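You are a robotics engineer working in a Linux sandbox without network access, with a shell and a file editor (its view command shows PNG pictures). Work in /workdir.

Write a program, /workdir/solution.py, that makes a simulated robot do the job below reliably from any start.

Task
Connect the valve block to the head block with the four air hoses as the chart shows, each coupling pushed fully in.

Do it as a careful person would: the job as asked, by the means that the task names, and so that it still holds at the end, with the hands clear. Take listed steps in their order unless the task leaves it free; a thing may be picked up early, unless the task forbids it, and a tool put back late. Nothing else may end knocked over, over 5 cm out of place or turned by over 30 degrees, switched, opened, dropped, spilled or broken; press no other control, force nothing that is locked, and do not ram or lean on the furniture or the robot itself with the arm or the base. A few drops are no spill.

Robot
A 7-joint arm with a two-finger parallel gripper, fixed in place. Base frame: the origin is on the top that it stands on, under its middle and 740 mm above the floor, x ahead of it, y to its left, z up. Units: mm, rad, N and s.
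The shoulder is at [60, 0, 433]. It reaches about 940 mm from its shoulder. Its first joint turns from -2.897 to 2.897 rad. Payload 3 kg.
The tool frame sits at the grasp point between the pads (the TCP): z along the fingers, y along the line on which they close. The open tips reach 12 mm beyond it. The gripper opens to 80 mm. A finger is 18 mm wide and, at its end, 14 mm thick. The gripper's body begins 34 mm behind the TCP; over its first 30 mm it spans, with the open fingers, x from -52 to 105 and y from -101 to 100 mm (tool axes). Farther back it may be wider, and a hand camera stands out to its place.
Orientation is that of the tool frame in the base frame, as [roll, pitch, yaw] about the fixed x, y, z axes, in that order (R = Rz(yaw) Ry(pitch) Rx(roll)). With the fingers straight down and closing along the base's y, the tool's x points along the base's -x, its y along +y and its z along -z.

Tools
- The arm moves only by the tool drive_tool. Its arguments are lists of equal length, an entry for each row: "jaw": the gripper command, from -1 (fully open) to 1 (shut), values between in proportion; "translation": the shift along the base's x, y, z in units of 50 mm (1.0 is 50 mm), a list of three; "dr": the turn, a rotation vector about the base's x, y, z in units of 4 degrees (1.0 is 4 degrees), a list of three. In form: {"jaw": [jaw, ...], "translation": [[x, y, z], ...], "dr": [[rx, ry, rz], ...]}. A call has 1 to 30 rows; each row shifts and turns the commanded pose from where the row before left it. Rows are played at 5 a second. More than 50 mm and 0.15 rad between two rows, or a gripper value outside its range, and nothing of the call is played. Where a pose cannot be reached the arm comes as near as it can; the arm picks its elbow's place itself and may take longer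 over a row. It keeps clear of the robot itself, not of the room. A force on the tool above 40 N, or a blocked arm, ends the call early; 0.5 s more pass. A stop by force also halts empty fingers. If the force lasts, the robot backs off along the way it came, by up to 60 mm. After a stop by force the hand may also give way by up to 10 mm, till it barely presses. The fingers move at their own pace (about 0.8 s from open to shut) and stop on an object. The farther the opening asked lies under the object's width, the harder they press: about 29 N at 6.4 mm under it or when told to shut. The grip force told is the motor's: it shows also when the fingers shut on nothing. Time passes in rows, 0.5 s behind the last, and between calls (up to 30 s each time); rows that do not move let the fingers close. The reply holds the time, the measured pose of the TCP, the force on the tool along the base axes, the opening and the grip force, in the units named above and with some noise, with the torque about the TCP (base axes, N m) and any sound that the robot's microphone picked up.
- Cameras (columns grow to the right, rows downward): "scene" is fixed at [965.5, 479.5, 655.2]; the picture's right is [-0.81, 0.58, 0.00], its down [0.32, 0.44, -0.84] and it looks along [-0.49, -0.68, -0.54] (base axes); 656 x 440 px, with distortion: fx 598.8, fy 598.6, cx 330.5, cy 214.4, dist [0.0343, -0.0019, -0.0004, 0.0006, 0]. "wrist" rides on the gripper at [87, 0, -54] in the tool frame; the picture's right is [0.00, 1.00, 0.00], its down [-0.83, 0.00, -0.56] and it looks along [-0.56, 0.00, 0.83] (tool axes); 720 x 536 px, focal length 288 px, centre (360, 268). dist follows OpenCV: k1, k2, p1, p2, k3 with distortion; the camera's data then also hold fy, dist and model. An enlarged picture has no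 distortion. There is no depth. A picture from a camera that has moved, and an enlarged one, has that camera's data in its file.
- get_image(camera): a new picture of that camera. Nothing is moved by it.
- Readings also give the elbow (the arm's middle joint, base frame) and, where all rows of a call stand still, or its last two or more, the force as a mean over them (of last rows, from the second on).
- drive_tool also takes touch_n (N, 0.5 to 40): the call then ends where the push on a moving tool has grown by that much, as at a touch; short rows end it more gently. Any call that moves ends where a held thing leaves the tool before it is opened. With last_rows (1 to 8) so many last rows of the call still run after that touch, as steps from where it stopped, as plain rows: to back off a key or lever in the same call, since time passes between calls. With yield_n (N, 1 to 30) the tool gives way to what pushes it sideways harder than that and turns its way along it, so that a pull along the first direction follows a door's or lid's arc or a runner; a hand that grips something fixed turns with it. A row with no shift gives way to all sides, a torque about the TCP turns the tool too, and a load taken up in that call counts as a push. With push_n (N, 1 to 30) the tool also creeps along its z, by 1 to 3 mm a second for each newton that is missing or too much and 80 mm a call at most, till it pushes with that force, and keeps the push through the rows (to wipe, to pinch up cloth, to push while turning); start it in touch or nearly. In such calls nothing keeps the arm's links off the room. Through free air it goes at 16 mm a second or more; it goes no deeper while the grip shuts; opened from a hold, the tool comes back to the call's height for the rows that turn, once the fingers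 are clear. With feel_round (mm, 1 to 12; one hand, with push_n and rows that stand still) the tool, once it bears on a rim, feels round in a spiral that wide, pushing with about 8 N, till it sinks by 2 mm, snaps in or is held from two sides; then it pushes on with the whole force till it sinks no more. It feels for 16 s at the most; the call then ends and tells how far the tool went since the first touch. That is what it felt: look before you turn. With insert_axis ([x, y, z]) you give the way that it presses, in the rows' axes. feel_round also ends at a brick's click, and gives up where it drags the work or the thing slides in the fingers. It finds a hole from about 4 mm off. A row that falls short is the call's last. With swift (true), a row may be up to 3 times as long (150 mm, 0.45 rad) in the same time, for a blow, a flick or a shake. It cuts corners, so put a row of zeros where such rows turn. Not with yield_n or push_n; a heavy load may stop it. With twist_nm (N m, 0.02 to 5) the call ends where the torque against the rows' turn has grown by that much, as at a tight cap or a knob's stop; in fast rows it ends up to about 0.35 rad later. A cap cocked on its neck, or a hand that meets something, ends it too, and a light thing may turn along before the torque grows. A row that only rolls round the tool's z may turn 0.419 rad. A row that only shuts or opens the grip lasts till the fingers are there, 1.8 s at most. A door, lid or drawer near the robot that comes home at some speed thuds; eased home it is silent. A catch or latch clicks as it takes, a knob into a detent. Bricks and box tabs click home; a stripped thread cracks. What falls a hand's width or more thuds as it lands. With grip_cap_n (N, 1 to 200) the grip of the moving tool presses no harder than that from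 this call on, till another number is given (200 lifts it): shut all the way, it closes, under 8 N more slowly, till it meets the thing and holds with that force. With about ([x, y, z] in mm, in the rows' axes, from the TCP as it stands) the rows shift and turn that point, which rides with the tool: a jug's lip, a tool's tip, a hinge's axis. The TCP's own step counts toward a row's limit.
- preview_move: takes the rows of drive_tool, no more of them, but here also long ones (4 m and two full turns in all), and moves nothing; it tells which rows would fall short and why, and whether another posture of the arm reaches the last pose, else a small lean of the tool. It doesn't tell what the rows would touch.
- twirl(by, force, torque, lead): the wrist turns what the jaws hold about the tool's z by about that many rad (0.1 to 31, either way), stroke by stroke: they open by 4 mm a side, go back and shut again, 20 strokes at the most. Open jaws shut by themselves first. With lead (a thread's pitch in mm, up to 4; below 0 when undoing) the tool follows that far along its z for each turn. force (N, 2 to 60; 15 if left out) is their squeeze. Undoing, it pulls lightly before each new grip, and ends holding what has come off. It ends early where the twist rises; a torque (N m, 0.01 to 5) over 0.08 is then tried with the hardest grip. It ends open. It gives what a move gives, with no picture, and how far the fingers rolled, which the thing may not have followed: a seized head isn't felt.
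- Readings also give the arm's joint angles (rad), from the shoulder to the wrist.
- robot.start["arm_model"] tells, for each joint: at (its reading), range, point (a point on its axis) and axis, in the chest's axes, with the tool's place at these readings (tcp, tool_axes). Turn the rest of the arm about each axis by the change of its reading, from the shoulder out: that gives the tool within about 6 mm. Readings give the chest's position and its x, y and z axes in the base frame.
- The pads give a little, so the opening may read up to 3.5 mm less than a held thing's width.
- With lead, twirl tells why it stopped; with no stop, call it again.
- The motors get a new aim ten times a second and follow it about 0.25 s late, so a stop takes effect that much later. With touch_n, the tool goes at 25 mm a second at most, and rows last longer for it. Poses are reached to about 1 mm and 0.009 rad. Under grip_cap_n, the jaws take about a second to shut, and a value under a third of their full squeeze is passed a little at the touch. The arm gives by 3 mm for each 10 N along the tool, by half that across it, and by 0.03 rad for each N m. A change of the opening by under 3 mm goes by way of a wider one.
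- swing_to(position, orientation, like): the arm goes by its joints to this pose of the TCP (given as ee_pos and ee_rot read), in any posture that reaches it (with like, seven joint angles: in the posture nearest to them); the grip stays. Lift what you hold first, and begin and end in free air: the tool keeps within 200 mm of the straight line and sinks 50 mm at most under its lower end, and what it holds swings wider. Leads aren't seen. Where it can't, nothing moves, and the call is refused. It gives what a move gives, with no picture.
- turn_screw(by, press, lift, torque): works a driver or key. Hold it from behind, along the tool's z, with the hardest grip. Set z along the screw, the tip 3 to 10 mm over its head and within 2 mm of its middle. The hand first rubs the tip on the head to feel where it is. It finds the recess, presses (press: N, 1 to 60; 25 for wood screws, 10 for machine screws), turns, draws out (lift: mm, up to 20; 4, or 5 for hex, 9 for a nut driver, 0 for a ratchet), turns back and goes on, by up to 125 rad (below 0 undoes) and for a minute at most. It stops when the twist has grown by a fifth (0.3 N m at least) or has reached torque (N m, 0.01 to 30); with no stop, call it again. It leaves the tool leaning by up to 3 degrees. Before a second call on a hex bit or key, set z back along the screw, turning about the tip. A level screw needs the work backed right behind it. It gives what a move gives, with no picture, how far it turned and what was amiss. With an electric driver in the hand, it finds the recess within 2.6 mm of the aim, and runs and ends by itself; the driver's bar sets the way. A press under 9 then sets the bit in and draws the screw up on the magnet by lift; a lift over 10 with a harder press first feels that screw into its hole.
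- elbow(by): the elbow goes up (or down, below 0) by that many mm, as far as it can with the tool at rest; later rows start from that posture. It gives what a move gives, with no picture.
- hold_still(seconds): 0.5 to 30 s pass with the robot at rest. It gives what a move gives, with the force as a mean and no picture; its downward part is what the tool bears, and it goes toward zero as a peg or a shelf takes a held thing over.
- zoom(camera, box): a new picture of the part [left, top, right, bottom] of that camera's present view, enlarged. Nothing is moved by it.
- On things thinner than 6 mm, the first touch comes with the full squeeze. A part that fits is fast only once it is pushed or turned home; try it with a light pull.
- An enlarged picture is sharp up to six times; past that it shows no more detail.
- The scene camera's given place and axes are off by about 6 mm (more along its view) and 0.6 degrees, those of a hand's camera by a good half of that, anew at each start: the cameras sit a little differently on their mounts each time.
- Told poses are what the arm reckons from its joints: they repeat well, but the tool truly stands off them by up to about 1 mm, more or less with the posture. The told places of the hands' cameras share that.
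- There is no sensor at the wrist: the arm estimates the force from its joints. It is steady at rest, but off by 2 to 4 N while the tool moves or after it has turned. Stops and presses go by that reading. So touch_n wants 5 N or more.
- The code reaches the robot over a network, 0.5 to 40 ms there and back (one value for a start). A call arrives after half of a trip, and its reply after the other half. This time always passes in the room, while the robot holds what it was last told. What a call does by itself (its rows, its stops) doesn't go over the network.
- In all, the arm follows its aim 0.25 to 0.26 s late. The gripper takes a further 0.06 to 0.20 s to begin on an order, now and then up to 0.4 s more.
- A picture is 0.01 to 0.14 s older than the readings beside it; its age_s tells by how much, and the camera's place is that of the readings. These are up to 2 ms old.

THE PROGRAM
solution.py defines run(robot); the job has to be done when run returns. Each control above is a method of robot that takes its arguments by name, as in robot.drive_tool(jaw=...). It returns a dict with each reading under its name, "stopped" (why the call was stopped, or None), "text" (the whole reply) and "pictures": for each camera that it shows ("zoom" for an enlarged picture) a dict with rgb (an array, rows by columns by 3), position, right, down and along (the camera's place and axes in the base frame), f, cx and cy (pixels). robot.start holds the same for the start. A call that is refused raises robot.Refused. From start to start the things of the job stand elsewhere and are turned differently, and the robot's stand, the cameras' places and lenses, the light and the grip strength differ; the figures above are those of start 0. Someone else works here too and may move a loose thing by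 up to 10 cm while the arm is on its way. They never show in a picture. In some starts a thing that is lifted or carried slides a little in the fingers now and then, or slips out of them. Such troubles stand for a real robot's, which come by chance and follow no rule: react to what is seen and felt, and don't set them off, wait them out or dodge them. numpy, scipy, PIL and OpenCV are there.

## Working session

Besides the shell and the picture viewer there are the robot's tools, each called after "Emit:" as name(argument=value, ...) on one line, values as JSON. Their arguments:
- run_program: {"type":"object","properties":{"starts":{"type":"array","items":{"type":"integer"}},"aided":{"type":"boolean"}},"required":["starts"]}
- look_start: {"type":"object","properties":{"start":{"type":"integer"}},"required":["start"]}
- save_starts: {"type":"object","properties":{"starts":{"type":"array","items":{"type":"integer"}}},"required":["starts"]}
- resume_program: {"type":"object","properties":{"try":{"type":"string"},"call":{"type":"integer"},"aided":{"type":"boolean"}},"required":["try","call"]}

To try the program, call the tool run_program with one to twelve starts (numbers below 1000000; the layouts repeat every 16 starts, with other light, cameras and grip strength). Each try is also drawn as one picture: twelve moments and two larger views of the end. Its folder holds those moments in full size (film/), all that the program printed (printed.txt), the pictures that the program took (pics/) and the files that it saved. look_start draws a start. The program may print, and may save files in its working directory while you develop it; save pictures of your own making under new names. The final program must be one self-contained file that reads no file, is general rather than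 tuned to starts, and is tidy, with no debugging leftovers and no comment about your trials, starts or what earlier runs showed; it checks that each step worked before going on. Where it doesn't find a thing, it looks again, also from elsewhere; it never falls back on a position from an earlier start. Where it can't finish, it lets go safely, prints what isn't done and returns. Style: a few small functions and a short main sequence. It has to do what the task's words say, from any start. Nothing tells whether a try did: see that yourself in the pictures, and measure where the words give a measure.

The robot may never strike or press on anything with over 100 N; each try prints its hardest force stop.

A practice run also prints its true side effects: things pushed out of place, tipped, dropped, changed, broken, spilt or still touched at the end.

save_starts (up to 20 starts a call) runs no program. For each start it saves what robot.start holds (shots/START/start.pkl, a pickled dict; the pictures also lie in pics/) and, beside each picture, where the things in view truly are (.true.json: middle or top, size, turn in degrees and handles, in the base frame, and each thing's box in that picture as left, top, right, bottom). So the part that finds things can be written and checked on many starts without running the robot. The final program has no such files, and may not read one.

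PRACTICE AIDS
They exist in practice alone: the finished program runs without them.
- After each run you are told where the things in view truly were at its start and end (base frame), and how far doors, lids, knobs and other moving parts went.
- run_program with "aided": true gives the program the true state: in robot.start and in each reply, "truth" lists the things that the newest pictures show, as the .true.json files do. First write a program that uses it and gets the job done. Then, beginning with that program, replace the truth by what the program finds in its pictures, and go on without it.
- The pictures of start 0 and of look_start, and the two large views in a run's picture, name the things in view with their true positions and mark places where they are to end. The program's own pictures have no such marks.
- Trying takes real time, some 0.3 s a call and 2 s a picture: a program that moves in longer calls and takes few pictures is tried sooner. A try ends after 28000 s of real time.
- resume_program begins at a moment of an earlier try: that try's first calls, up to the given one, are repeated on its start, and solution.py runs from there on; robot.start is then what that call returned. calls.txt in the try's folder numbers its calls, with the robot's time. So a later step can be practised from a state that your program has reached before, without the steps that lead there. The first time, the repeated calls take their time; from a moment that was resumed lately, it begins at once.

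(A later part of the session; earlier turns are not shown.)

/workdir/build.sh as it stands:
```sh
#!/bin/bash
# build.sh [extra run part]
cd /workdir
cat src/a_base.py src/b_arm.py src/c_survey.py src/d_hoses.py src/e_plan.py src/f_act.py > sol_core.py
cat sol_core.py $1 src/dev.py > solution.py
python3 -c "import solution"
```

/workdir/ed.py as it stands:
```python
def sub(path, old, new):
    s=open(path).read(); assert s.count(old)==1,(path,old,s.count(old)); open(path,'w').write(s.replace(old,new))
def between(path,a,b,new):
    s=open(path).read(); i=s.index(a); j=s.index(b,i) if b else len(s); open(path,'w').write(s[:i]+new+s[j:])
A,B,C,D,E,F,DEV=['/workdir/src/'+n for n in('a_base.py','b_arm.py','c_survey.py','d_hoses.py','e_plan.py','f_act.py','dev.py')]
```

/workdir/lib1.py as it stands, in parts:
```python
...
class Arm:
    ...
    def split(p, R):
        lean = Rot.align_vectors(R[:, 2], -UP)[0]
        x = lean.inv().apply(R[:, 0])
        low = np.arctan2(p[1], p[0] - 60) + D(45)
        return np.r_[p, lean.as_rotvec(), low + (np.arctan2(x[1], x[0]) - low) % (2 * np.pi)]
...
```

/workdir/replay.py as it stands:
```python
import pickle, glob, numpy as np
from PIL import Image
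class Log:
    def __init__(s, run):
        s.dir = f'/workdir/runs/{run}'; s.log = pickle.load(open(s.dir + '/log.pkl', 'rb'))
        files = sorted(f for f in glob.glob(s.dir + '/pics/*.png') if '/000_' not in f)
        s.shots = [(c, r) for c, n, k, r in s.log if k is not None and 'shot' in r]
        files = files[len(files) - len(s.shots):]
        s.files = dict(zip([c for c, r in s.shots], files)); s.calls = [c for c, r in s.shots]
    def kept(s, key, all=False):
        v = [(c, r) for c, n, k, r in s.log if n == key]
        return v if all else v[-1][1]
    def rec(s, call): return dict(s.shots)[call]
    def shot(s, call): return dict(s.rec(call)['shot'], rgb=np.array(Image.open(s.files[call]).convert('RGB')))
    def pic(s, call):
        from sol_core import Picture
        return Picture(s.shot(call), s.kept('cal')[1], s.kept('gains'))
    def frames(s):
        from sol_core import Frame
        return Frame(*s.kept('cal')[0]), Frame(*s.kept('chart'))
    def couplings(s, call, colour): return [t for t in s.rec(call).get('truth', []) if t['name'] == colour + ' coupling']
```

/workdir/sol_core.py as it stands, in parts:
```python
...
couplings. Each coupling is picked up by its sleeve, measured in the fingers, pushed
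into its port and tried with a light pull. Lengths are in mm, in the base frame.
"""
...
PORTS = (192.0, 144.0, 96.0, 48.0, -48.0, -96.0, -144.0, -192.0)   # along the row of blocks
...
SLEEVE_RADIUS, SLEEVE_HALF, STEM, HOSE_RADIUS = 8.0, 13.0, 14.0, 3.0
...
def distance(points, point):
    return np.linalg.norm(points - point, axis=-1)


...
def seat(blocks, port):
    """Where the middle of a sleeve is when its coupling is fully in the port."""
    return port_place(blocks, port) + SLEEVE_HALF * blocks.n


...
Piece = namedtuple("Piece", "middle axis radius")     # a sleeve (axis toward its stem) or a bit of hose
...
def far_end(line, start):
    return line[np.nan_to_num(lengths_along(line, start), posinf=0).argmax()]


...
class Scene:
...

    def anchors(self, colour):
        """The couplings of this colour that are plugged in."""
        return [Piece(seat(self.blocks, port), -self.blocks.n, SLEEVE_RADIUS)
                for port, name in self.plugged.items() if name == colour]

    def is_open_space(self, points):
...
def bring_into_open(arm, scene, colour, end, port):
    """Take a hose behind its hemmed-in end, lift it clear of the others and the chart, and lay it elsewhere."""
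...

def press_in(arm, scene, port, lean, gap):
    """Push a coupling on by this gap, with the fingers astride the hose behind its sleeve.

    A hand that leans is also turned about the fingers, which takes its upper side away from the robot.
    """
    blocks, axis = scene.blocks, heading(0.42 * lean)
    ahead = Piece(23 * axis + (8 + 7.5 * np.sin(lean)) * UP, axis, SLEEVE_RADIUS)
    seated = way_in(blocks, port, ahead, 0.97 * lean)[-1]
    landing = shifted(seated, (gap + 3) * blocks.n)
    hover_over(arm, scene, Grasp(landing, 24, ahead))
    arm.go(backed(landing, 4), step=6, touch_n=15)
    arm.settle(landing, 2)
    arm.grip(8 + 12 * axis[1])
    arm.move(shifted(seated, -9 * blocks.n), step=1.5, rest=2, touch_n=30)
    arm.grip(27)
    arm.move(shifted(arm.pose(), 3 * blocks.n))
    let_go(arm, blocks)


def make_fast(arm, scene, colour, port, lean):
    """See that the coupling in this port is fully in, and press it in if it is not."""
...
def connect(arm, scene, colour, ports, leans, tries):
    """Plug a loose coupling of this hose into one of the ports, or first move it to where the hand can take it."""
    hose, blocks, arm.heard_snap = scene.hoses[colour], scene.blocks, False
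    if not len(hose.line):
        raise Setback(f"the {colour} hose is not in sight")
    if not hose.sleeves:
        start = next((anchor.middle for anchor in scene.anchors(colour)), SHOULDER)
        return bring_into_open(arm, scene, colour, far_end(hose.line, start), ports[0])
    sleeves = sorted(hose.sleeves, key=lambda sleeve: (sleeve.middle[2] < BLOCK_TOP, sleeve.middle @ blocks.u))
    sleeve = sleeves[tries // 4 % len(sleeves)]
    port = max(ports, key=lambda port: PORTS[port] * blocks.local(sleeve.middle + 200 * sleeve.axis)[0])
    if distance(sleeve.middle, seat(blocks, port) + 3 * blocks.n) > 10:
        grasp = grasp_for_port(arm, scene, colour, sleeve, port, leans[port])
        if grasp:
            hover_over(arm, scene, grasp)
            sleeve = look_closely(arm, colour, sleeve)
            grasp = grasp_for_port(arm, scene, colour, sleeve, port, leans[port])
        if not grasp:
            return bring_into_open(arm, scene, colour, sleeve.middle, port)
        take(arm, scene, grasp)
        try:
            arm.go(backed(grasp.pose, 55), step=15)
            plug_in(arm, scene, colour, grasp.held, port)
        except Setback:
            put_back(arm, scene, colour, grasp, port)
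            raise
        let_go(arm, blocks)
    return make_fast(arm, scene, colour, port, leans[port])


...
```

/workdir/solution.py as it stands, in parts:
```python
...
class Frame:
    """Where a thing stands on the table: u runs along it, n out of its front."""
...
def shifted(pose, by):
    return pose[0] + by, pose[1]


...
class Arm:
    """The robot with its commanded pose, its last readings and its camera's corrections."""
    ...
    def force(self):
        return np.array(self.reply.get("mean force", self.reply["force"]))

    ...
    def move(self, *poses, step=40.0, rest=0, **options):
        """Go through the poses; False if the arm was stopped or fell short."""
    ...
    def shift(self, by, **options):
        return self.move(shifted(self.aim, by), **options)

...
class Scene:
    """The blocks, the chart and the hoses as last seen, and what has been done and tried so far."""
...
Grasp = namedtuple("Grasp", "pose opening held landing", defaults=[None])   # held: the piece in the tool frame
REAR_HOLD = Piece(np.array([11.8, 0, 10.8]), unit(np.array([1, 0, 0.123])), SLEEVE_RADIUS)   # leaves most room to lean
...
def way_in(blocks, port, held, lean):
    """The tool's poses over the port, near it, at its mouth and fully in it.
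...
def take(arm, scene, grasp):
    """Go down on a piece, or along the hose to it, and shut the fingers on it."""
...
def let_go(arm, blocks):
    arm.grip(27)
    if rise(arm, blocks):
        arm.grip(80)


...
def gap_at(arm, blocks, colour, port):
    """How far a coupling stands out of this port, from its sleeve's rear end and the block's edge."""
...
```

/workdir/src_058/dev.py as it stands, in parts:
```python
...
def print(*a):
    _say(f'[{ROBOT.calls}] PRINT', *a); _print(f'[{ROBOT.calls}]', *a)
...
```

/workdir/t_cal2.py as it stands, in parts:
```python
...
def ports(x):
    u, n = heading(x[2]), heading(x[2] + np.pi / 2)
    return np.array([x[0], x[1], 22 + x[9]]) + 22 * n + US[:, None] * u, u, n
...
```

Emit:
run_program(starts=[300,301,302,303,304,305,306,307,308,310,312,313])

```text
start 300: the program ran to its end; ended at 620 s after 397 calls; force stops 0; side effects: none; picture: runs/058_start300/film.png
truly, at the start (base frame, mm): red hose middle [542.0, -138.0, 6.0]; red coupling middle [810.0, -145.0, 8.0], turned 86.0 degrees; red coupling middle [273.0, -135.0, 8.0], turned 87.0 degrees; blue hose middle [412.0, -210.0, 4.0]; blue coupling middle [646.0, -208.0, 8.0], turned 90.0 degrees; blue coupling middle [178.0, -210.0, 8.0], turned 90.0 degrees; yellow hose middle [588.0, -136.0, 4.0]; yellow coupling middle [834.0, -180.0, 8.0], turned 83.0 degrees; yellow coupling middle [342.0, -104.0, 8.0], turned 88.0 degrees; green hose middle [501.0, -172.0, 4.0]; green coupling middle [714.0, -177.0, 8.0], turned 87.0 degrees; green coupling middle [287.0, -166.0, 8.0], turned 89.0 degrees
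truly, at the end (base frame, mm): red hose middle [511.0, 109.0, 11.0]; red coupling middle [672.0, -3.0, 26.0], turned 0.0 degrees; red coupling middle [336.0, -3.0, 26.0], turned 180.0 degrees; blue hose middle [523.0, 114.0, 18.0]; blue coupling middle [624.0, -3.0, 26.0], turned 0.0 degrees; blue coupling middle [432.0, -3.0, 26.0], turned -179.0 degrees; yellow hose middle [438.0, 108.0, 13.0]; yellow coupling middle [576.0, -3.0, 26.0], turned 0.0 degrees; yellow coupling middle [288.0, -3.0, 26.0], turned -180.0 degrees; green hose middle [456.0, 108.0, 16.0]; green coupling middle [528.0, -3.0, 26.0], turned 0.0 degrees; green coupling middle [384.0, -3.0, 26.0], turned -179.0 degrees; hose chart middle [536.0, -365.0, 133.0], turned -172.0 degrees
All four hoses are connected.

start 301: the program ran to its end; ended at 699 s after 459 calls; force stops 0; side effects: none; picture: runs/058_start301/film.png
truly, at the start (base frame, mm): red hose middle [490.0, -168.0, 4.0]; red coupling middle [758.0, -160.0, 8.0], turned 94.0 degrees; red coupling middle [223.0, -146.0, 8.0], turned 80.0 degrees; blue hose middle [355.0, -258.0, 4.0]; blue coupling middle [589.0, -265.0, 8.0], turned 88.0 degrees; blue coupling middle [121.0, -249.0, 8.0], turned 88.0 degrees; yellow hose middle [495.0, -18.0, 4.0]; yellow coupling middle [743.0, -30.0, 8.0], turned 87.0 degrees; yellow coupling middle [246.0, -6.0, 8.0], turned 87.0 degrees; green hose middle [304.0, -197.0, 4.0]; green coupling middle [517.0, -218.0, 8.0], turned 84.0 degrees; green coupling middle [91.0, -173.0, 8.0], turned 85.0 degrees; hose chart middle [423.0, -418.0, 133.0], turned -179.0 degrees
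truly, at the end (base frame, mm): red hose middle [405.0, 62.0, 13.0]; red coupling middle [572.0, -53.0, 26.0], turned 1.0 degrees; red coupling middle [236.0, -53.0, 26.0], turned 179.0 degrees; blue hose middle [426.0, 65.0, 17.0]; blue coupling middle [524.0, -53.0, 26.0], turned 0.0 degrees; blue coupling middle [332.0, -53.0, 26.0], turned -180.0 degrees; yellow hose middle [334.0, 58.0, 13.0]; yellow coupling middle [476.0, -53.0, 26.0], turned 0.0 degrees; yellow coupling middle [188.0, -53.0, 26.0], turned 179.0 degrees; green hose middle [358.0, 58.0, 18.0]; green coupling middle [428.0, -53.0, 26.0], turned 0.0 degrees; green coupling middle [284.0, -53.0, 26.0], turned -180.0 degrees; hose chart middle [423.0, -418.0, 133.0], turned -179.0 degrees
All four hoses are connected.

start 302: the program ran to its end; ended at 804 s after 486 calls; force stops 0; side effects: none; picture: runs/058_start302/film.png
truly, at the start (base frame, mm): red hose middle [463.0, -136.0, 6.0]; red coupling middle [724.0, -192.0, 8.0], turned -110.0 degrees; red coupling middle [196.0, -128.0, 9.0], turned -87.0 degrees; blue hose middle [438.0, -285.0, 4.0]; blue coupling middle [672.0, -289.0, 8.0], turned 89.0 degrees; blue coupling middle [205.0, -279.0, 8.0], turned 89.0 degrees; yellow hose middle [555.0, -156.0, 4.0]; yellow coupling middle [803.0, -146.0, 8.0], turned 91.0 degrees; yellow coupling middle [308.0, -145.0, 8.0], turned 79.0 degrees; green hose middle [479.0, -229.0, 4.0]; green coupling middle [693.0, -222.0, 8.0], turned 91.0 degrees; green coupling middle [265.0, -232.0, 8.0], turned 91.0 degrees; pack of hose clips middle [85.0, -500.0, 20.0], turned 174.0 degrees; hose chart middle [516.0, -438.0, 133.0], turned -174.0 degrees; pack of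 ferrules middle [-25.0, -480.0, 20.0], turned 163.0 degrees
truly, at the end (base frame, mm): red hose middle [497.0, 52.0, 12.0]; red coupling middle [672.0, -52.0, 26.0], turned -179.0 degrees; red coupling middle [336.0, -53.0, 26.0], turned -1.0 degrees; blue hose middle [524.0, 65.0, 21.0]; blue coupling middle [624.0, -53.0, 26.0], turned 0.0 degrees; blue coupling middle [432.0, -53.0, 26.0], turned -179.0 degrees; yellow hose middle [437.0, 59.0, 14.0]; yellow coupling middle [576.0, -53.0, 26.0], turned 0.0 degrees; yellow coupling middle [288.0, -53.0, 26.0], turned 180.0 degrees; green hose middle [456.0, 58.0, 18.0]; green coupling middle [528.0, -53.0, 26.0], turned 0.0 degrees; green coupling middle [384.0, -53.0, 26.0], turned -180.0 degrees; hose chart middle [516.0, -438.0, 133.0], turned -174.0 degrees
Trying again: there is no room to take the red hose
Trying again: there is no room to take the red hose
Trying again: there is no room to take the red hose
Trying again: there is no room to take the red hose
Trying again: stopped in row 2: the held thing left the tool; the commanded pose is now the measured one
All four hoses are connected.

start 303: the program ran to its end; ended at 705 s after 457 calls; force stops 0; side effects: none; picture: runs/058_start303/film.png
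truly, at the start (base frame, mm): red hose middle [466.0, 175.0, 6.0]; red coupling middle [657.0, 363.0, 8.0], turned 130.0 degrees; red coupling middle [274.0, -10.0, 12.0], turned 137.0 degrees; blue hose middle [486.0, 75.0, 4.0]; blue coupling middle [646.0, 245.0, 8.0], turned 137.0 degrees; blue coupling middle [324.0, -94.0, 8.0], turned 137.0 degrees; yellow hose middle [376.0, 171.0, 4.0]; yellow coupling middle [566.0, 333.0, 8.0], turned 131.0 degrees; yellow coupling middle [188.0, 9.0, 8.0], turned 131.0 degrees; green hose middle [380.0, 71.0, 8.0]; green coupling middle [574.0, 142.0, 9.0], turned 88.0 degrees; green coupling middle [207.0, -52.0, 9.0], turned 120.0 degrees
truly, at the end (base frame, mm): red hose middle [280.0, 366.0, 12.0]; red coupling middle [477.0, 402.0, 26.0], turned 45.0 degrees; red coupling middle [240.0, 165.0, 26.0], turned -135.0 degrees; blue hose middle [294.0, 385.0, 19.0]; blue coupling middle [443.0, 368.0, 26.0], turned -136.0 degrees; blue coupling middle [307.0, 233.0, 26.0], turned 46.0 degrees; yellow hose middle [228.0, 312.0, 15.0]; yellow coupling middle [409.0, 334.0, 26.0], turned -135.0 degrees; yellow coupling middle [206.0, 131.0, 26.0], turned 44.0 degrees; green hose middle [259.0, 336.0, 21.0]; green coupling middle [376.0, 301.0, 26.0], turned -135.0 degrees; green coupling middle [274.0, 199.0, 26.0], turned 45.0 degrees; hose chart middle [591.0, -21.0, 133.0], turned -138.0 degrees
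Trying again: a pose is out of reach
All four hoses are connected.

start 304: the program ran to its end; ended at 735 s after 435 calls; force stops 0; side effects: none; picture: runs/058_start304/film.png
truly, at the start (base frame, mm): red hose middle [467.0, -189.0, 4.0]; red coupling middle [736.0, -179.0, 8.0], turned 92.0 degrees; red coupling middle [199.0, -196.0, 8.0], turned 92.0 degrees; blue hose middle [540.0, -284.0, 4.0]; blue coupling middle [774.0, -296.0, 8.0], turned 87.0 degrees; blue coupling middle [307.0, -270.0, 8.0], turned 87.0 degrees; yellow hose middle [435.0, -147.0, 4.0]; yellow coupling middle [684.0, -139.0, 8.0], turned 92.0 degrees; yellow coupling middle [186.0, -155.0, 8.0], turned 92.0 degrees; green hose middle [418.0, -231.0, 4.0]; green coupling middle [632.0, -229.0, 8.0], turned 90.0 degrees; green coupling middle [204.0, -229.0, 8.0], turned 90.0 degrees; hose chart middle [377.0, -429.0, 133.0], turned -174.0 degrees; pack of hose clips middle [35.0, -500.0, 20.0], turned 174.0 degrees
truly, at the end (base frame, mm): red hose middle [460.0, 60.0, 12.0]; red coupling middle [622.0, -53.0, 26.0], turned 0.0 degrees; red coupling middle [286.0, -53.0, 26.0], turned 180.0 degrees; blue hose middle [475.0, 65.0, 18.0]; blue coupling middle [574.0, -53.0, 26.0], turned 0.0 degrees; blue coupling middle [382.0, -53.0, 26.0], turned -180.0 degrees; yellow hose middle [391.0, 57.0, 11.0]; yellow coupling middle [526.0, -53.0, 26.0], turned 0.0 degrees; yellow coupling middle [238.0, -53.0, 26.0], turned 180.0 degrees; green hose middle [406.0, 58.0, 16.0]; green coupling middle [478.0, -53.0, 26.0], turned 0.0 degrees; green coupling middle [334.0, -53.0, 26.0], turned -180.0 degrees; hose chart middle [377.0, -429.0, 133.0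], turned -174.0 degrees
All four hoses are connected.

start 305: the program ran to its end; ended at 624 s after 399 calls; force stops 0; side effects: none; picture: runs/058_start305/film.png
truly, at the start (base frame, mm): red hose middle [559.0, -159.0, 4.0]; red coupling middle [826.0, -131.0, 8.0], turned 95.0 degrees; red coupling middle [291.0, -185.0, 8.0], turned 96.0 degrees; blue hose middle [546.0, -267.0, 4.0]; blue coupling middle [780.0, -259.0, 8.0], turned 92.0 degrees; blue coupling middle [312.0, -274.0, 8.0], turned 92.0 degrees; yellow hose middle [448.0, -145.0, 6.0]; yellow coupling middle [695.0, -171.0, 9.0], turned 79.0 degrees; yellow coupling middle [199.0, -134.0, 8.0], turned 88.0 degrees; green hose middle [479.0, -228.0, 4.0]; green coupling middle [693.0, -226.0, 8.0], turned 90.0 degrees; green coupling middle [265.0, -226.0, 8.0], turned 90.0 degrees; hose chart middle [490.0, -419.0, 133.0], turned 175.0 degrees
truly, at the end (base frame, mm): red hose middle [510.0, 61.0, 12.0]; red coupling middle [672.0, -53.0, 26.0], turned 0.0 degrees; red coupling middle [336.0, -53.0, 26.0], turned -180.0 degrees; blue hose middle [528.0, 66.0, 21.0]; blue coupling middle [624.0, -53.0, 26.0], turned -1.0 degrees; blue coupling middle [432.0, -53.0, 26.0], turned -1.0 degrees; yellow hose middle [438.0, 58.0, 11.0]; yellow coupling middle [576.0, -53.0, 26.0], turned 0.0 degrees; yellow coupling middle [288.0, -53.0, 26.0], turned 180.0 degrees; green hose middle [457.0, 58.0, 16.0]; green coupling middle [528.0, -53.0, 26.0], turned 0.0 degrees; green coupling middle [384.0, -53.0, 26.0], turned -179.0 degrees; hose chart middle [490.0, -419.0, 133.0], turned 175.0 degrees
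All four hoses are connected.

start 306: the program ran to its end; ended at 620 s after 390 calls; force stops 0; side effects: none; picture: runs/058_start306/film.png
truly, at the start (base frame, mm): red hose middle [581.0, -147.0, 4.0]; red coupling middle [848.0, -111.0, 8.0], turned 97.0 degrees; red coupling middle [314.0, -180.0, 8.0], turned 97.0 degrees; blue hose middle [491.0, -270.0, 4.0]; blue coupling middle [725.0, -271.0, 8.0], turned 89.0 degrees; blue coupling middle [257.0, -266.0, 8.0], turned 89.0 degrees; yellow hose middle [423.0, -152.0, 6.0]; yellow coupling middle [666.0, -189.0, 9.0], turned 73.0 degrees; yellow coupling middle [174.0, -150.0, 8.0], turned 92.0 degrees; green hose middle [537.0, -223.0, 4.0]; green coupling middle [751.0, -212.0, 8.0], turned 92.0 degrees; green coupling middle [324.0, -230.0, 8.0], turned 92.0 degrees
truly, at the end (base frame, mm): red hose middle [509.0, 61.0, 12.0]; red coupling middle [672.0, -53.0, 26.0], turned 0.0 degrees; red coupling middle [336.0, -53.0, 26.0], turned 180.0 degrees; blue hose middle [524.0, 65.0, 19.0]; blue coupling middle [624.0, -53.0, 26.0], turned 0.0 degrees; blue coupling middle [432.0, -53.0, 26.0], turned -180.0 degrees; yellow hose middle [438.0, 58.0, 11.0]; yellow coupling middle [576.0, -53.0, 26.0], turned 0.0 degrees; yellow coupling middle [288.0, -53.0, 26.0], turned 180.0 degrees; green hose middle [457.0, 58.0, 16.0]; green coupling middle [528.0, -53.0, 26.0], turned 0.0 degrees; green coupling middle [384.0, -53.0, 26.0], turned -180.0 degrees; hose chart middle [384.0, -410.0, 133.0], turned -173.0 degrees
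All four hoses are connected.

start 307: the program ran to its end; ended at 805 s after 498 calls; force stops 0; side effects: none; picture: runs/058_start307/film.png
truly, at the start (base frame, mm): red hose middle [439.0, 426.0, 4.0]; red coupling middle [590.0, 647.0, 8.0], turned 150.0 degrees; red coupling middle [257.0, 230.0, 8.0], turned 132.0 degrees; blue hose middle [471.0, 328.0, 4.0]; blue coupling middle [619.0, 509.0, 8.0], turned 140.0 degrees; blue coupling middle [321.0, 149.0, 8.0], turned 140.0 degrees; yellow hose middle [328.0, 360.0, 4.0]; yellow coupling middle [525.0, 506.0, 8.0], turned 119.0 degrees; yellow coupling middle [175.0, 167.0, 8.0], turned 153.0 degrees; green hose middle [379.0, 273.0, 4.0]; green coupling middle [525.0, 429.0, 8.0], turned 136.0 degrees; green coupling middle [230.0, 120.0, 8.0], turned 136.0 degrees
truly, at the end (base frame, mm): red hose middle [211.0, 509.0, 12.0]; red coupling middle [407.0, 544.0, 26.0], turned 45.0 degrees; red coupling middle [169.0, 306.0, 26.0], turned -135.0 degrees; blue hose middle [219.0, 523.0, 17.0]; blue coupling middle [373.0, 510.0, 26.0], turned 45.0 degrees; blue coupling middle [237.0, 374.0, 26.0], turned -135.0 degrees; yellow hose middle [163.0, 457.0, 11.0]; yellow coupling middle [339.0, 476.0, 26.0], turned 45.0 degrees; yellow coupling middle [135.0, 272.0, 26.0], turned -136.0 degrees; green hose middle [175.0, 469.0, 16.0]; green coupling middle [305.0, 442.0, 26.0], turned 45.0 degrees; green coupling middle [203.0, 340.0, 26.0], turned -135.0 degrees; hose chart middle [589.0, 230.0, 133.0], turned -134.0 degrees
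Trying again: a pose is out of reach
Trying again: the hand met something on its way down
All four hoses are connected.

start 308: the program ran to its end; ended at 612 s after 385 calls; force stops 0; side effects: none; picture: runs/058_start308/film.png
truly, at the start (base frame, mm): red hose middle [510.0, -130.0, 4.0]; red coupling middle [779.0, -115.0, 8.0], turned 93.0 degrees; red coupling middle [241.0, -142.0, 8.0], turned 93.0 degrees; blue hose middle [589.0, -189.0, 4.0]; blue coupling middle [821.0, -162.0, 8.0], turned 96.0 degrees; blue coupling middle [356.0, -214.0, 8.0], turned 96.0 degrees; yellow hose middle [562.0, -86.0, 4.0]; yellow coupling middle [810.0, -78.0, 8.0], turned 92.0 degrees; yellow coupling middle [313.0, -96.0, 8.0], turned 92.0 degrees; green hose middle [459.0, -139.0, 16.0]; green coupling middle [638.0, -39.0, 56.0], turned 130.0 degrees; green coupling middle [255.0, -182.0, 8.0], turned 91.0 degrees; hose chart middle [479.0, -392.0, 133.0], turned 174.0 degrees
truly, at the end (base frame, mm): red hose middle [503.0, 112.0, 16.0]; red coupling middle [672.0, -3.0, 26.0], turned 1.0 degrees; red coupling middle [336.0, -3.0, 26.0], turned -180.0 degrees; blue hose middle [525.0, 115.0, 20.0]; blue coupling middle [624.0, -3.0, 26.0], turned 0.0 degrees; blue coupling middle [432.0, -3.0, 26.0], turned 180.0 degrees; yellow hose middle [436.0, 109.0, 15.0]; yellow coupling middle [576.0, -3.0, 26.0], turned 0.0 degrees; yellow coupling middle [288.0, -3.0, 26.0], turned 180.0 degrees; green hose middle [452.0, 107.0, 13.0]; green coupling middle [528.0, -3.0, 26.0], turned 0.0 degrees; green coupling middle [384.0, -3.0, 26.0], turned 180.0 degrees; hose chart middle [479.0, -392.0, 133.0], turned 174.0 degrees
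All four hoses are connected.

start 310: the program ran to its end; ended at 775 s after 478 calls; force stops 0; side effects: none; picture: runs/058_start310/film.png
truly, at the start (base frame, mm): red hose middle [485.0, -174.0, 4.0]; red coupling middle [754.0, -171.0, 8.0], turned 90.0 degrees; red coupling middle [216.0, -174.0, 8.0], turned 90.0 degrees; blue hose middle [431.0, -254.0, 6.0]; blue coupling middle [660.0, -303.0, 8.0], turned 77.0 degrees; blue coupling middle [200.0, -216.0, 8.0], turned 83.0 degrees; yellow hose middle [581.0, -275.0, 4.0]; yellow coupling middle [830.0, -270.0, 8.0], turned 90.0 degrees; yellow coupling middle [332.0, -282.0, 8.0], turned 91.0 degrees; green hose middle [511.0, -219.0, 4.0]; green coupling middle [725.0, -225.0, 8.0], turned 88.0 degrees; green coupling middle [297.0, -210.0, 8.0], turned 88.0 degrees; hose chart middle [493.0, -418.0, 133.0], turned -179.0 degrees; pack of hose clips middle [85.0, -500.0, 20.0], turned 174.0 degrees
truly, at the end (base frame, mm): red hose middle [508.0, 61.0, 11.0]; red coupling middle [672.0, -53.0, 26.0], turned 0.0 degrees; red coupling middle [336.0, -53.0, 26.0], turned 180.0 degrees; blue hose middle [527.0, 64.0, 16.0]; blue coupling middle [624.0, -53.0, 26.0], turned 0.0 degrees; blue coupling middle [432.0, -53.0, 26.0], turned -179.0 degrees; yellow hose middle [430.0, 60.0, 21.0]; yellow coupling middle [576.0, -53.0, 26.0], turned -180.0 degrees; yellow coupling middle [288.0, -53.0, 26.0], turned 0.0 degrees; green hose middle [457.0, 58.0, 14.0]; green coupling middle [528.0, -53.0, 26.0], turned 0.0 degrees; green coupling middle [384.0, -53.0, 26.0], turned -180.0 degrees; hose chart middle [493.0, -418.0, 133.0], turned -179.0 degrees
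Trying again: stopped in row 2: the held thing left the tool; the commanded pose is now the measured one
Trying again: the hand met something on its way down
All four hoses are connected.

start 312: the program ran to its end; ended at 681 s after 411 calls; force stops 0; side effects: none; picture: runs/058_start312/film.png
truly, at the start (base frame, mm): red hose middle [567.0, -1.0, 4.0]; red coupling middle [817.0, -67.0, 8.0], turned 58.0 degrees; red coupling middle [306.0, -35.0, 8.0], turned 107.0 degrees; blue hose middle [582.0, -250.0, 7.0]; blue coupling middle [815.0, -235.0, 8.0], turned 91.0 degrees; blue coupling middle [348.0, -272.0, 8.0], turned 94.0 degrees; yellow hose middle [467.0, -151.0, 4.0]; yellow coupling middle [716.0, -150.0, 8.0], turned 90.0 degrees; yellow coupling middle [218.0, -153.0, 8.0], turned 90.0 degrees; green hose middle [602.0, -255.0, 4.0]; green coupling middle [814.0, -282.0, 8.0], turned 88.0 degrees; green coupling middle [394.0, -209.0, 8.0], turned 79.0 degrees; hose chart middle [518.0, -407.0, 133.0], turned -177.0 degrees
truly, at the end (base frame, mm): red hose middle [506.0, 60.0, 11.0]; red coupling middle [672.0, -53.0, 26.0], turned 0.0 degrees; red coupling middle [336.0, -53.0, 26.0], turned 180.0 degrees; blue hose middle [523.0, 64.0, 15.0]; blue coupling middle [624.0, -53.0, 26.0], turned 0.0 degrees; blue coupling middle [432.0, -53.0, 26.0], turned -180.0 degrees; yellow hose middle [438.0, 58.0, 13.0]; yellow coupling middle [576.0, -53.0, 26.0], turned 0.0 degrees; yellow coupling middle [288.0, -53.0, 26.0], turned 180.0 degrees; green hose middle [457.0, 58.0, 18.0]; green coupling middle [528.0, -53.0, 26.0], turned 0.0 degrees; green coupling middle [384.0, -53.0, 26.0], turned -180.0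 degrees; hose chart middle [518.0, -407.0, 133.0], turned -177.0 degrees
All four hoses are connected.

start 313: the program ran to its end; ended at 805 s after 495 calls; force stops 0; side effects: none; picture: runs/058_start313/film.png
truly, at the start (base frame, mm): red hose middle [425.0, 188.0, 4.0]; red coupling middle [600.0, 393.0, 8.0], turned 139.0 degrees; red coupling middle [255.0, -19.0, 8.0], turned 144.0 degrees; blue hose middle [638.0, 177.0, 4.0]; blue coupling middle [825.0, 318.0, 8.0], turned 127.0 degrees; blue coupling middle [451.0, 37.0, 8.0], turned 127.0 degrees; yellow hose middle [382.0, 349.0, 4.0]; yellow coupling middle [557.0, 526.0, 8.0], turned 135.0 degrees; yellow coupling middle [208.0, 171.0, 8.0], turned 135.0 degrees; green hose middle [381.0, 100.0, 6.0]; green coupling middle [555.0, 222.0, 8.0], turned 130.0 degrees; green coupling middle [188.0, 11.0, 8.0], turned 110.0 degrees; hose chart middle [642.0, 7.0, 133.0], turned -136.0 degrees
truly, at the end (base frame, mm): red hose middle [281.0, 367.0, 12.0]; red coupling middle [477.0, 402.0, 26.0], turned 45.0 degrees; red coupling middle [240.0, 165.0, 26.0], turned -135.0 degrees; blue hose middle [291.0, 382.0, 19.0]; blue coupling middle [443.0, 368.0, 26.0], turned 45.0 degrees; blue coupling middle [308.0, 233.0, 26.0], turned -135.0 degrees; yellow hose middle [231.0, 313.0, 12.0]; yellow coupling middle [409.0, 334.0, 26.0], turned 45.0 degrees; yellow coupling middle [206.0, 131.0, 26.0], turned -136.0 degrees; green hose middle [247.0, 329.0, 17.0]; green coupling middle [375.0, 301.0, 26.0], turned 45.0 degrees; green coupling middle [274.0, 199.0, 26.0], turned -135.0 degrees; hose chart middle [642.0, 7.0, 133.0], turned -136.0 degrees
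All four hoses are connected.
```

View /workdir/runs/058_start302/film.png

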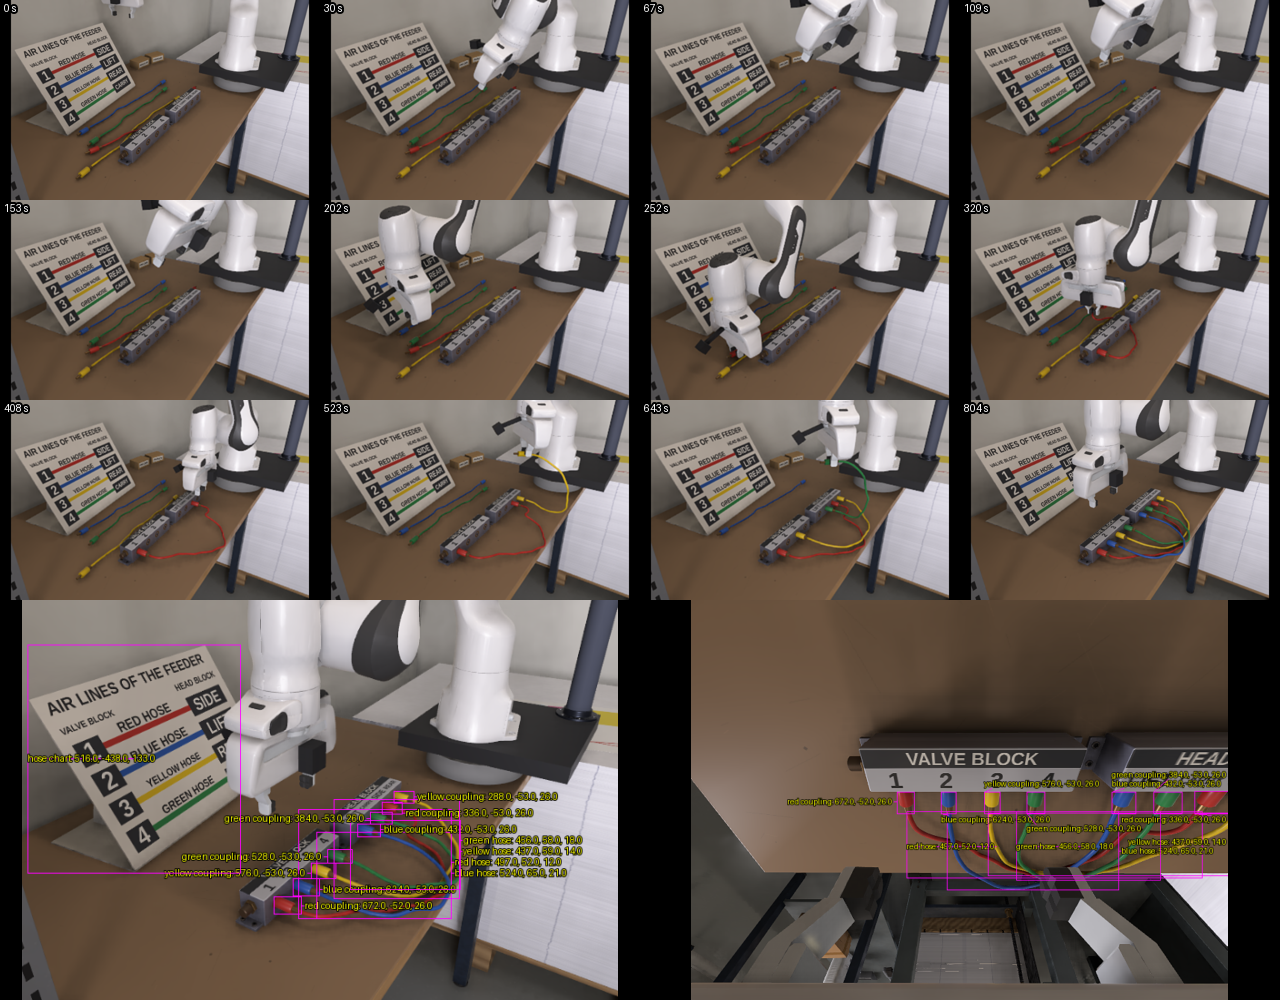

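```bash
cd /workdir && cp solution.py final_058.py && cat > src/y_pull.py <<'EOF'
def run(robot):
    robot.start = {**robot.hold_still(seconds=0.5), "pictures": robot.get_image(camera="wrist")["pictures"]}
    arm = Arm(robot); blocks = Frame(480, -88, 0); scene = Scene(blocks, Frame(510, -345, 0.1))
    def where(tag):
        r = robot.get_image(camera="wrist")
        print(tag, [(t['centre'], t['yaw'], t['tilt']) for t in r['truth'] if t['name'] == 'red coupling' and t['centre'][0] > 600], arm.pose()[0], arm.force())
    print('gaps', gap_at(arm, blocks, 'red', 0), gap_at(arm, blocks, 'blue', 1), gap_at(arm, blocks, 'yellow', 2))
    pose = way_in(blocks, 0, REAR_HOLD, 0)[-1]
    take(arm, scene, Grasp(pose, 27, REAR_HOLD)); where('held')
    for d in (3, 3, 3):
        arm.shift(d * blocks.n, step=1.5, rest=3, touch_n=15); where('pull')
    arm.move(pose, step=2); arm.move(shifted(pose, -8 * blocks.n), step=1.5, rest=2, touch_n=28); where('push')
    let_go(arm, blocks); where('free')
    print('gaps', gap_at(arm, blocks, 'red', 0), arm.heard_snap)
EOF
./build.sh src/y_pull.py; tail -2 runs/058_start302/calls.txt
```

```text
485 800.5 s get_image
486 804.3 s drive_tool
```

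Emit:
resume_program(try="058_start302", call=486, aided=true)

```text
start 302: the program ran to its end; ended at 832 s after 30 calls; force stops 0; side effects: none; picture: runs/059_start302/film.png
truly, at the start (base frame, mm): red hose middle [463.0, -136.0, 6.0]; red coupling middle [724.0, -192.0, 8.0], turned -110.0 degrees; red coupling middle [196.0, -128.0, 9.0], turned -87.0 degrees; blue hose middle [438.0, -285.0, 4.0]; blue coupling middle [672.0, -289.0, 8.0], turned 89.0 degrees; blue coupling middle [205.0, -279.0, 8.0], turned 89.0 degrees; yellow hose middle [555.0, -156.0, 4.0]; yellow coupling middle [803.0, -146.0, 8.0], turned 91.0 degrees; yellow coupling middle [308.0, -145.0, 8.0], turned 79.0 degrees; green hose middle [479.0, -229.0, 4.0]; green coupling middle [693.0, -222.0, 8.0], turned 91.0 degrees; green coupling middle [265.0, -232.0, 8.0], turned 91.0 degrees; pack of hose clips middle [85.0, -500.0, 20.0], turned 174.0 degrees; hose chart middle [516.0, -438.0, 133.0], turned -174.0 degrees; pack of ferrules middle [-25.0, -480.0, 20.0], turned 163.0 degrees
truly, at the end (base frame, mm): red hose middle [498.0, 52.0, 12.0]; red coupling middle [672.0, -53.0, 26.0], turned 180.0 degrees; red coupling middle [336.0, -53.0, 26.0], turned -1.0 degrees; blue hose middle [524.0, 65.0, 21.0]; blue coupling middle [624.0, -53.0, 26.0], turned 0.0 degrees; blue coupling middle [432.0, -53.0, 26.0], turned -179.0 degrees; yellow hose middle [437.0, 59.0, 14.0]; yellow coupling middle [576.0, -53.0, 26.0], turned 0.0 degrees; yellow coupling middle [288.0, -53.0, 26.0], turned 180.0 degrees; green hose middle [456.0, 58.0, 18.0]; green coupling middle [528.0, -53.0, 26.0], turned 0.0 degrees; green coupling middle [384.0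, -53.0, 26.0], turned -180.0 degrees; hose chart middle [516.0, -438.0, 133.0], turned -174.0 degrees
[8] gaps 0.25 -0.75 0.5
[15] held [([672.0, -52.0, 26.0], 179.0, 91)] [672.7 -39.6  36.1] [-0.27 -2.11  1.64]
[17] pull [([672.0, -52.0, 26.0], 179.0, 91)] [672.6 -39.6  36. ] [ 0.93 -3.78  0.15]
[19] pull [([672.0, -51.0, 26.0], 179.0, 91)] [672.7 -38.4  35.7] [ 2.05 -8.15 -1.1 ]
[21] pull [([672.0, -45.0, 26.0], 179.0, 91)] [672.5 -32.6  35.9] [ 0.45 -3.87 -0.05]
[24] push [([672.0, -53.0, 26.0], 180.0, 90)] [672.4 -39.9  36.3] [-4.43 13.67  1.37]
[28] free [([672.0, -53.0, 26.0], 180.0, 90)] [671.8 -41.   90.9] [ 0.66  0.74 -0.16]
[30] gaps -0.25 False
```

```bash
cd /workdir && cp final_058.py solution.py
```

```text
(no output)
```

```bash
cd /workdir && grep -v PRINT runs/059_start302/dev.txt | cut -c1-150; grep -l "pop" runs/*/dev.txt | wc -l; grep -h "pop" runs/*/dev.txt | head -3 | cut -c1-150; cat > src/y_pull.py <<'EOF'
def run(robot):
    robot.start = {**robot.hold_still(seconds=0.5), "pictures": robot.get_image(camera="wrist")["pictures"]}
    arm = Arm(robot); blocks = Frame(480, -88, 0); scene = Scene(blocks, Frame(510, -345, 0.1))
    def where(port):
        r = robot.get_image(camera="wrist")
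        t = min((t for t in r['truth'] if 'coupling' in t['name']), key=lambda t: distance(seat(blocks, port), t['centre']))
        heard = [l for l in arm.reply['text'].split('\n') if 'heard' in l]
        return f"{t['centre'][1]:.0f}/{arm.pose()[0][1]}/{arm.force()[1]:.0f}N{heard or ''}"
    for port in (0, 2, 4):
        pose = way_in(blocks, port, REAR_HOLD, 0)[-1]
        take(arm, scene, Grasp(pose, 27, REAR_HOLD)); o = [where(port)]
        for d in range(7):
            arm.shift(1.3 * blocks.n, step=1.5, rest=3); o.append(where(port))
        print(port, 'pull', *o); o = []
        for d in range(10):
            arm.shift(-1.5 * blocks.n, step=2, rest=3); o.append(where(port))
        print(port, 'push', *o)
        let_go(arm, blocks)
EOF
./build.sh src/y_pull.py
```

```text
[4] gap_at: r0 0.25
[6] gap_at: b1 -0.75
[8] gap_at: y2 0.5
[30] gap_at: r0 -0.25
2
   [534 drive_tool] heard: pop
   [35 drive_tool] heard: pop
   [60 drive_tool] heard: pop
```

Emit:
resume_program(try="058_start302", call=486, aided=true)

```text
start 302: the program ran to its end; ended at 914 s after 133 calls; force stops 0; side effects: none; picture: runs/060_start302/film.png
truly, at the start (base frame, mm): red hose middle [463.0, -136.0, 6.0]; red coupling middle [724.0, -192.0, 8.0], turned -110.0 degrees; red coupling middle [196.0, -128.0, 9.0], turned -87.0 degrees; blue hose middle [438.0, -285.0, 4.0]; blue coupling middle [672.0, -289.0, 8.0], turned 89.0 degrees; blue coupling middle [205.0, -279.0, 8.0], turned 89.0 degrees; yellow hose middle [555.0, -156.0, 4.0]; yellow coupling middle [803.0, -146.0, 8.0], turned 91.0 degrees; yellow coupling middle [308.0, -145.0, 8.0], turned 79.0 degrees; green hose middle [479.0, -229.0, 4.0]; green coupling middle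 [693.0, -222.0, 8.0], turned 91.0 degrees; green coupling middle [265.0, -232.0, 8.0], turned 91.0 degrees; pack of hose clips middle [85.0, -500.0, 20.0], turned 174.0 degrees; hose chart middle [516.0, -438.0, 133.0], turned -174.0 degrees; pack of ferrules middle [-25.0, -480.0, 20.0], turned 163.0 degrees
truly, at the end (base frame, mm): red hose middle [498.0, 52.0, 12.0]; red coupling middle [672.0, -52.0, 26.0], turned -180.0 degrees; red coupling middle [336.0, -53.0, 26.0], turned -1.0 degrees; blue hose middle [525.0, 65.0, 21.0]; blue coupling middle [624.0, -53.0, 26.0], turned 0.0 degrees; blue coupling middle [432.0, -53.0, 26.0], turned -180.0 degrees; yellow hose middle [437.0, 59.0, 14.0]; yellow coupling middle [576.0, -53.0, 26.0], turned 1.0 degrees; yellow coupling middle [288.0, -53.0, 26.0], turned 180.0 degrees; green hose middle [456.0, 58.0, 18.0]; green coupling middle [528.0, -53.0, 26.0], turned 0.0 degrees; green coupling middle [384.0, -53.0, 26.0], turned -180.0 degrees; hose chart middle [516.0, -438.0, 133.0], turned -174.0 degrees
[24] 0 pull -52/-39.9/0N -52/-39.8/-2N -52/-39.8/-4N -52/-39.8/-6N -52/-39.4/-9N -51/-38.4/-8N -50/-37.2/-8N -45/-32.7/-6N
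[44] 0 push -45/-32.7/-3N -45/-32.8/0N -46/-33.3/2N -46/-33.8/3N -47/-34.3/6N -47/-34.8/8N -48/-35.3/9N -49/-36.1/12N -49/-36.4/14N -52/-39.8/10N
[67] 2 pull -53/-39.4/1N -53/-39.4/-1N -53/-39.4/-4N -53/-39.4/-5N -53/-39.3/-8N -52/-38.3/-7N -51/-37.3/-7N -50/-36.3/-8N
[87] 2 push -50/-36.3/-7N -50/-36.3/-2N -50/-36.3/1N -50/-36.3/2N -50/-36.3/7N -50/-36.4/9N -50/-37.0/11N -52/-38.6/10N -53/-39.4/12N -53/-39.5/15N
[110] 4 pull -53/-40.1/-1N -53/-40.1/-4N -53/-40.0/-7N -52/-39.8/-10N -51/-38.6/-11N -50/-37.5/-11N -46/-33.5/-6N -45/-32.5/-4N
[130] 4 push -45/-32.5/-0N -46/-32.8/2N -46/-33.7/3N -47/-34.5/5N -48/-35.0/8N -48/-35.7/11N -50/-37.7/10N -52/-39.1/10N -53/-40.1/12N -53/-40.1/16N
```

```bash
cd /workdir && cp final_058.py solution.py
```

```text
(no output)
```

```bash
cd /workdir && cat > t_snap.py <<'EOF'
import sys,glob,os,pickle,numpy as np
from collections import Counter
from replay import Log
from sol_core import *
first=Counter(); later=[]; fin=Counter()
for run in sorted(glob.glob('runs/0[2-5]*')):
    try: L=Log(os.path.basename(run)); b=L.frames()[0]
    except Exception: continue
    if abs(b.angle)>0.1: continue
    y0=min((-53,-3,47),key=lambda y:abs(y-35-b.origin[1])); x0=round((b.origin[0]-30)/50)*50+30
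    snap=False; state={}; snapped=set()
    for c,n,k,r in L.log:
        if k is None: continue
        if 'snap' in r.get('text',''): snap=True
        if n=='get_image' and r.get('truth'):
            for t in r['truth']:
                x,y,z=t['centre']
                if 'coupling' in t['name'] and abs(z-25.5)<2 and -1<=y-y0<9 and min(abs(x-x0-p) for p in PORTS)<2:
                    p=int(np.argmin([abs(x-x0-p) for p in PORTS])); g=int(y-y0)
                    if state.get(p)!=g:
                        if p in snapped: later.append((run[5:],c,p,state[p],g))
                        else:
                            first[(g,snap,p==7 and x0==380)]+=1
                            if snap: snapped.add(p); snap=False
                        state[p]=g
    if run>='runs/035':
        for p,g in state.items(): fin[(g,p==7 and x0==380)]+=1
print(sorted(first.items())); print([l for l in later if l[4]>l[3]]); print(fin)
EOF
python3 t_snap.py
```

```text
[((0, True, False), 704), ((0, True, True), 21), ((1, True, False), 22), ((1, True, True), 9), ((2, False, True), 4), ((2, True, False), 1), ((2, True, True), 2), ((3, False, True), 3), ((4, False, False), 1), ((4, False, True), 4), ((5, False, False), 1), ((5, False, True), 7), ((6, False, False), 3), ((6, False, True), 4), ((7, False, False), 9), ((7, False, True), 3), ((8, False, False), 1), ((8, False, True), 1)]
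[('031_start27', 207, 7, 0, 1), ('035_start93', 115, 7, 0, 1), ('035_start93', 176, 7, 0, 1), ('039_start125', 584, 3, 0, 1)]
Counter({(0, False): 468, (0, True): 20, (1, True): 7, (5, True): 2, (3, True): 1, (1, False): 1, (2, True): 1, (8, True): 1})
```

```bash
cd /workdir && python3 - <<'EOF'
from ed import *
sub(F,'''            break
        press_in(arm, scene, port, lean, gap)
''','''            break
        scene.plugged.pop(port, None)
        press_in(arm, scene, port, lean, gap)
''')
sub(F,'''    return make_fast(arm, scene, colour, port, leans[port])
''','''    for end in [port, *scene.ports_of(colour)]:       # handling a hose tugs at its other end too
        make_fast(arm, scene, colour, end, leans[end])
''')
sub(F,'''        return bring_into_open(arm, scene, colour, far_end(hose.line, start), ports[0])
''','''        bring_into_open(arm, scene, colour, far_end(hose.line, start), ports[0])
        return
''')
sub(F,'''            return bring_into_open(arm, scene, colour, sleeve.middle, port)
''','''            bring_into_open(arm, scene, colour, sleeve.middle, port)
            return
''')
sub(E,'''    def anchors(self, colour):
        """The couplings of this colour that are plugged in."""
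        return [Piece(seat(self.blocks, port), -self.blocks.n, SLEEVE_RADIUS)
                for port, name in self.plugged.items() if name == colour]
''','''    def ports_of(self, colour):
        return [port for port, name in self.plugged.items() if name == colour]

    def anchors(self, colour):
        """The couplings of this colour that are plugged in."""
        return [Piece(seat(self.blocks, port), -self.blocks.n, SLEEVE_RADIUS) for port in self.ports_of(colour)]
''')
sub(A,'''into its port and tried with a light pull. Lengths are in mm, in the base frame.''','''into its port and checked by sound, feel and sight. Lengths are in mm, in the base frame.''')
EOF
./build.sh && cp sol_core.py solution.py && awk 'length>120' solution.py; diff final_058.py solution.py | grep -c '^[<>]'; cp solution.py final_061.py
```

```text
18
```

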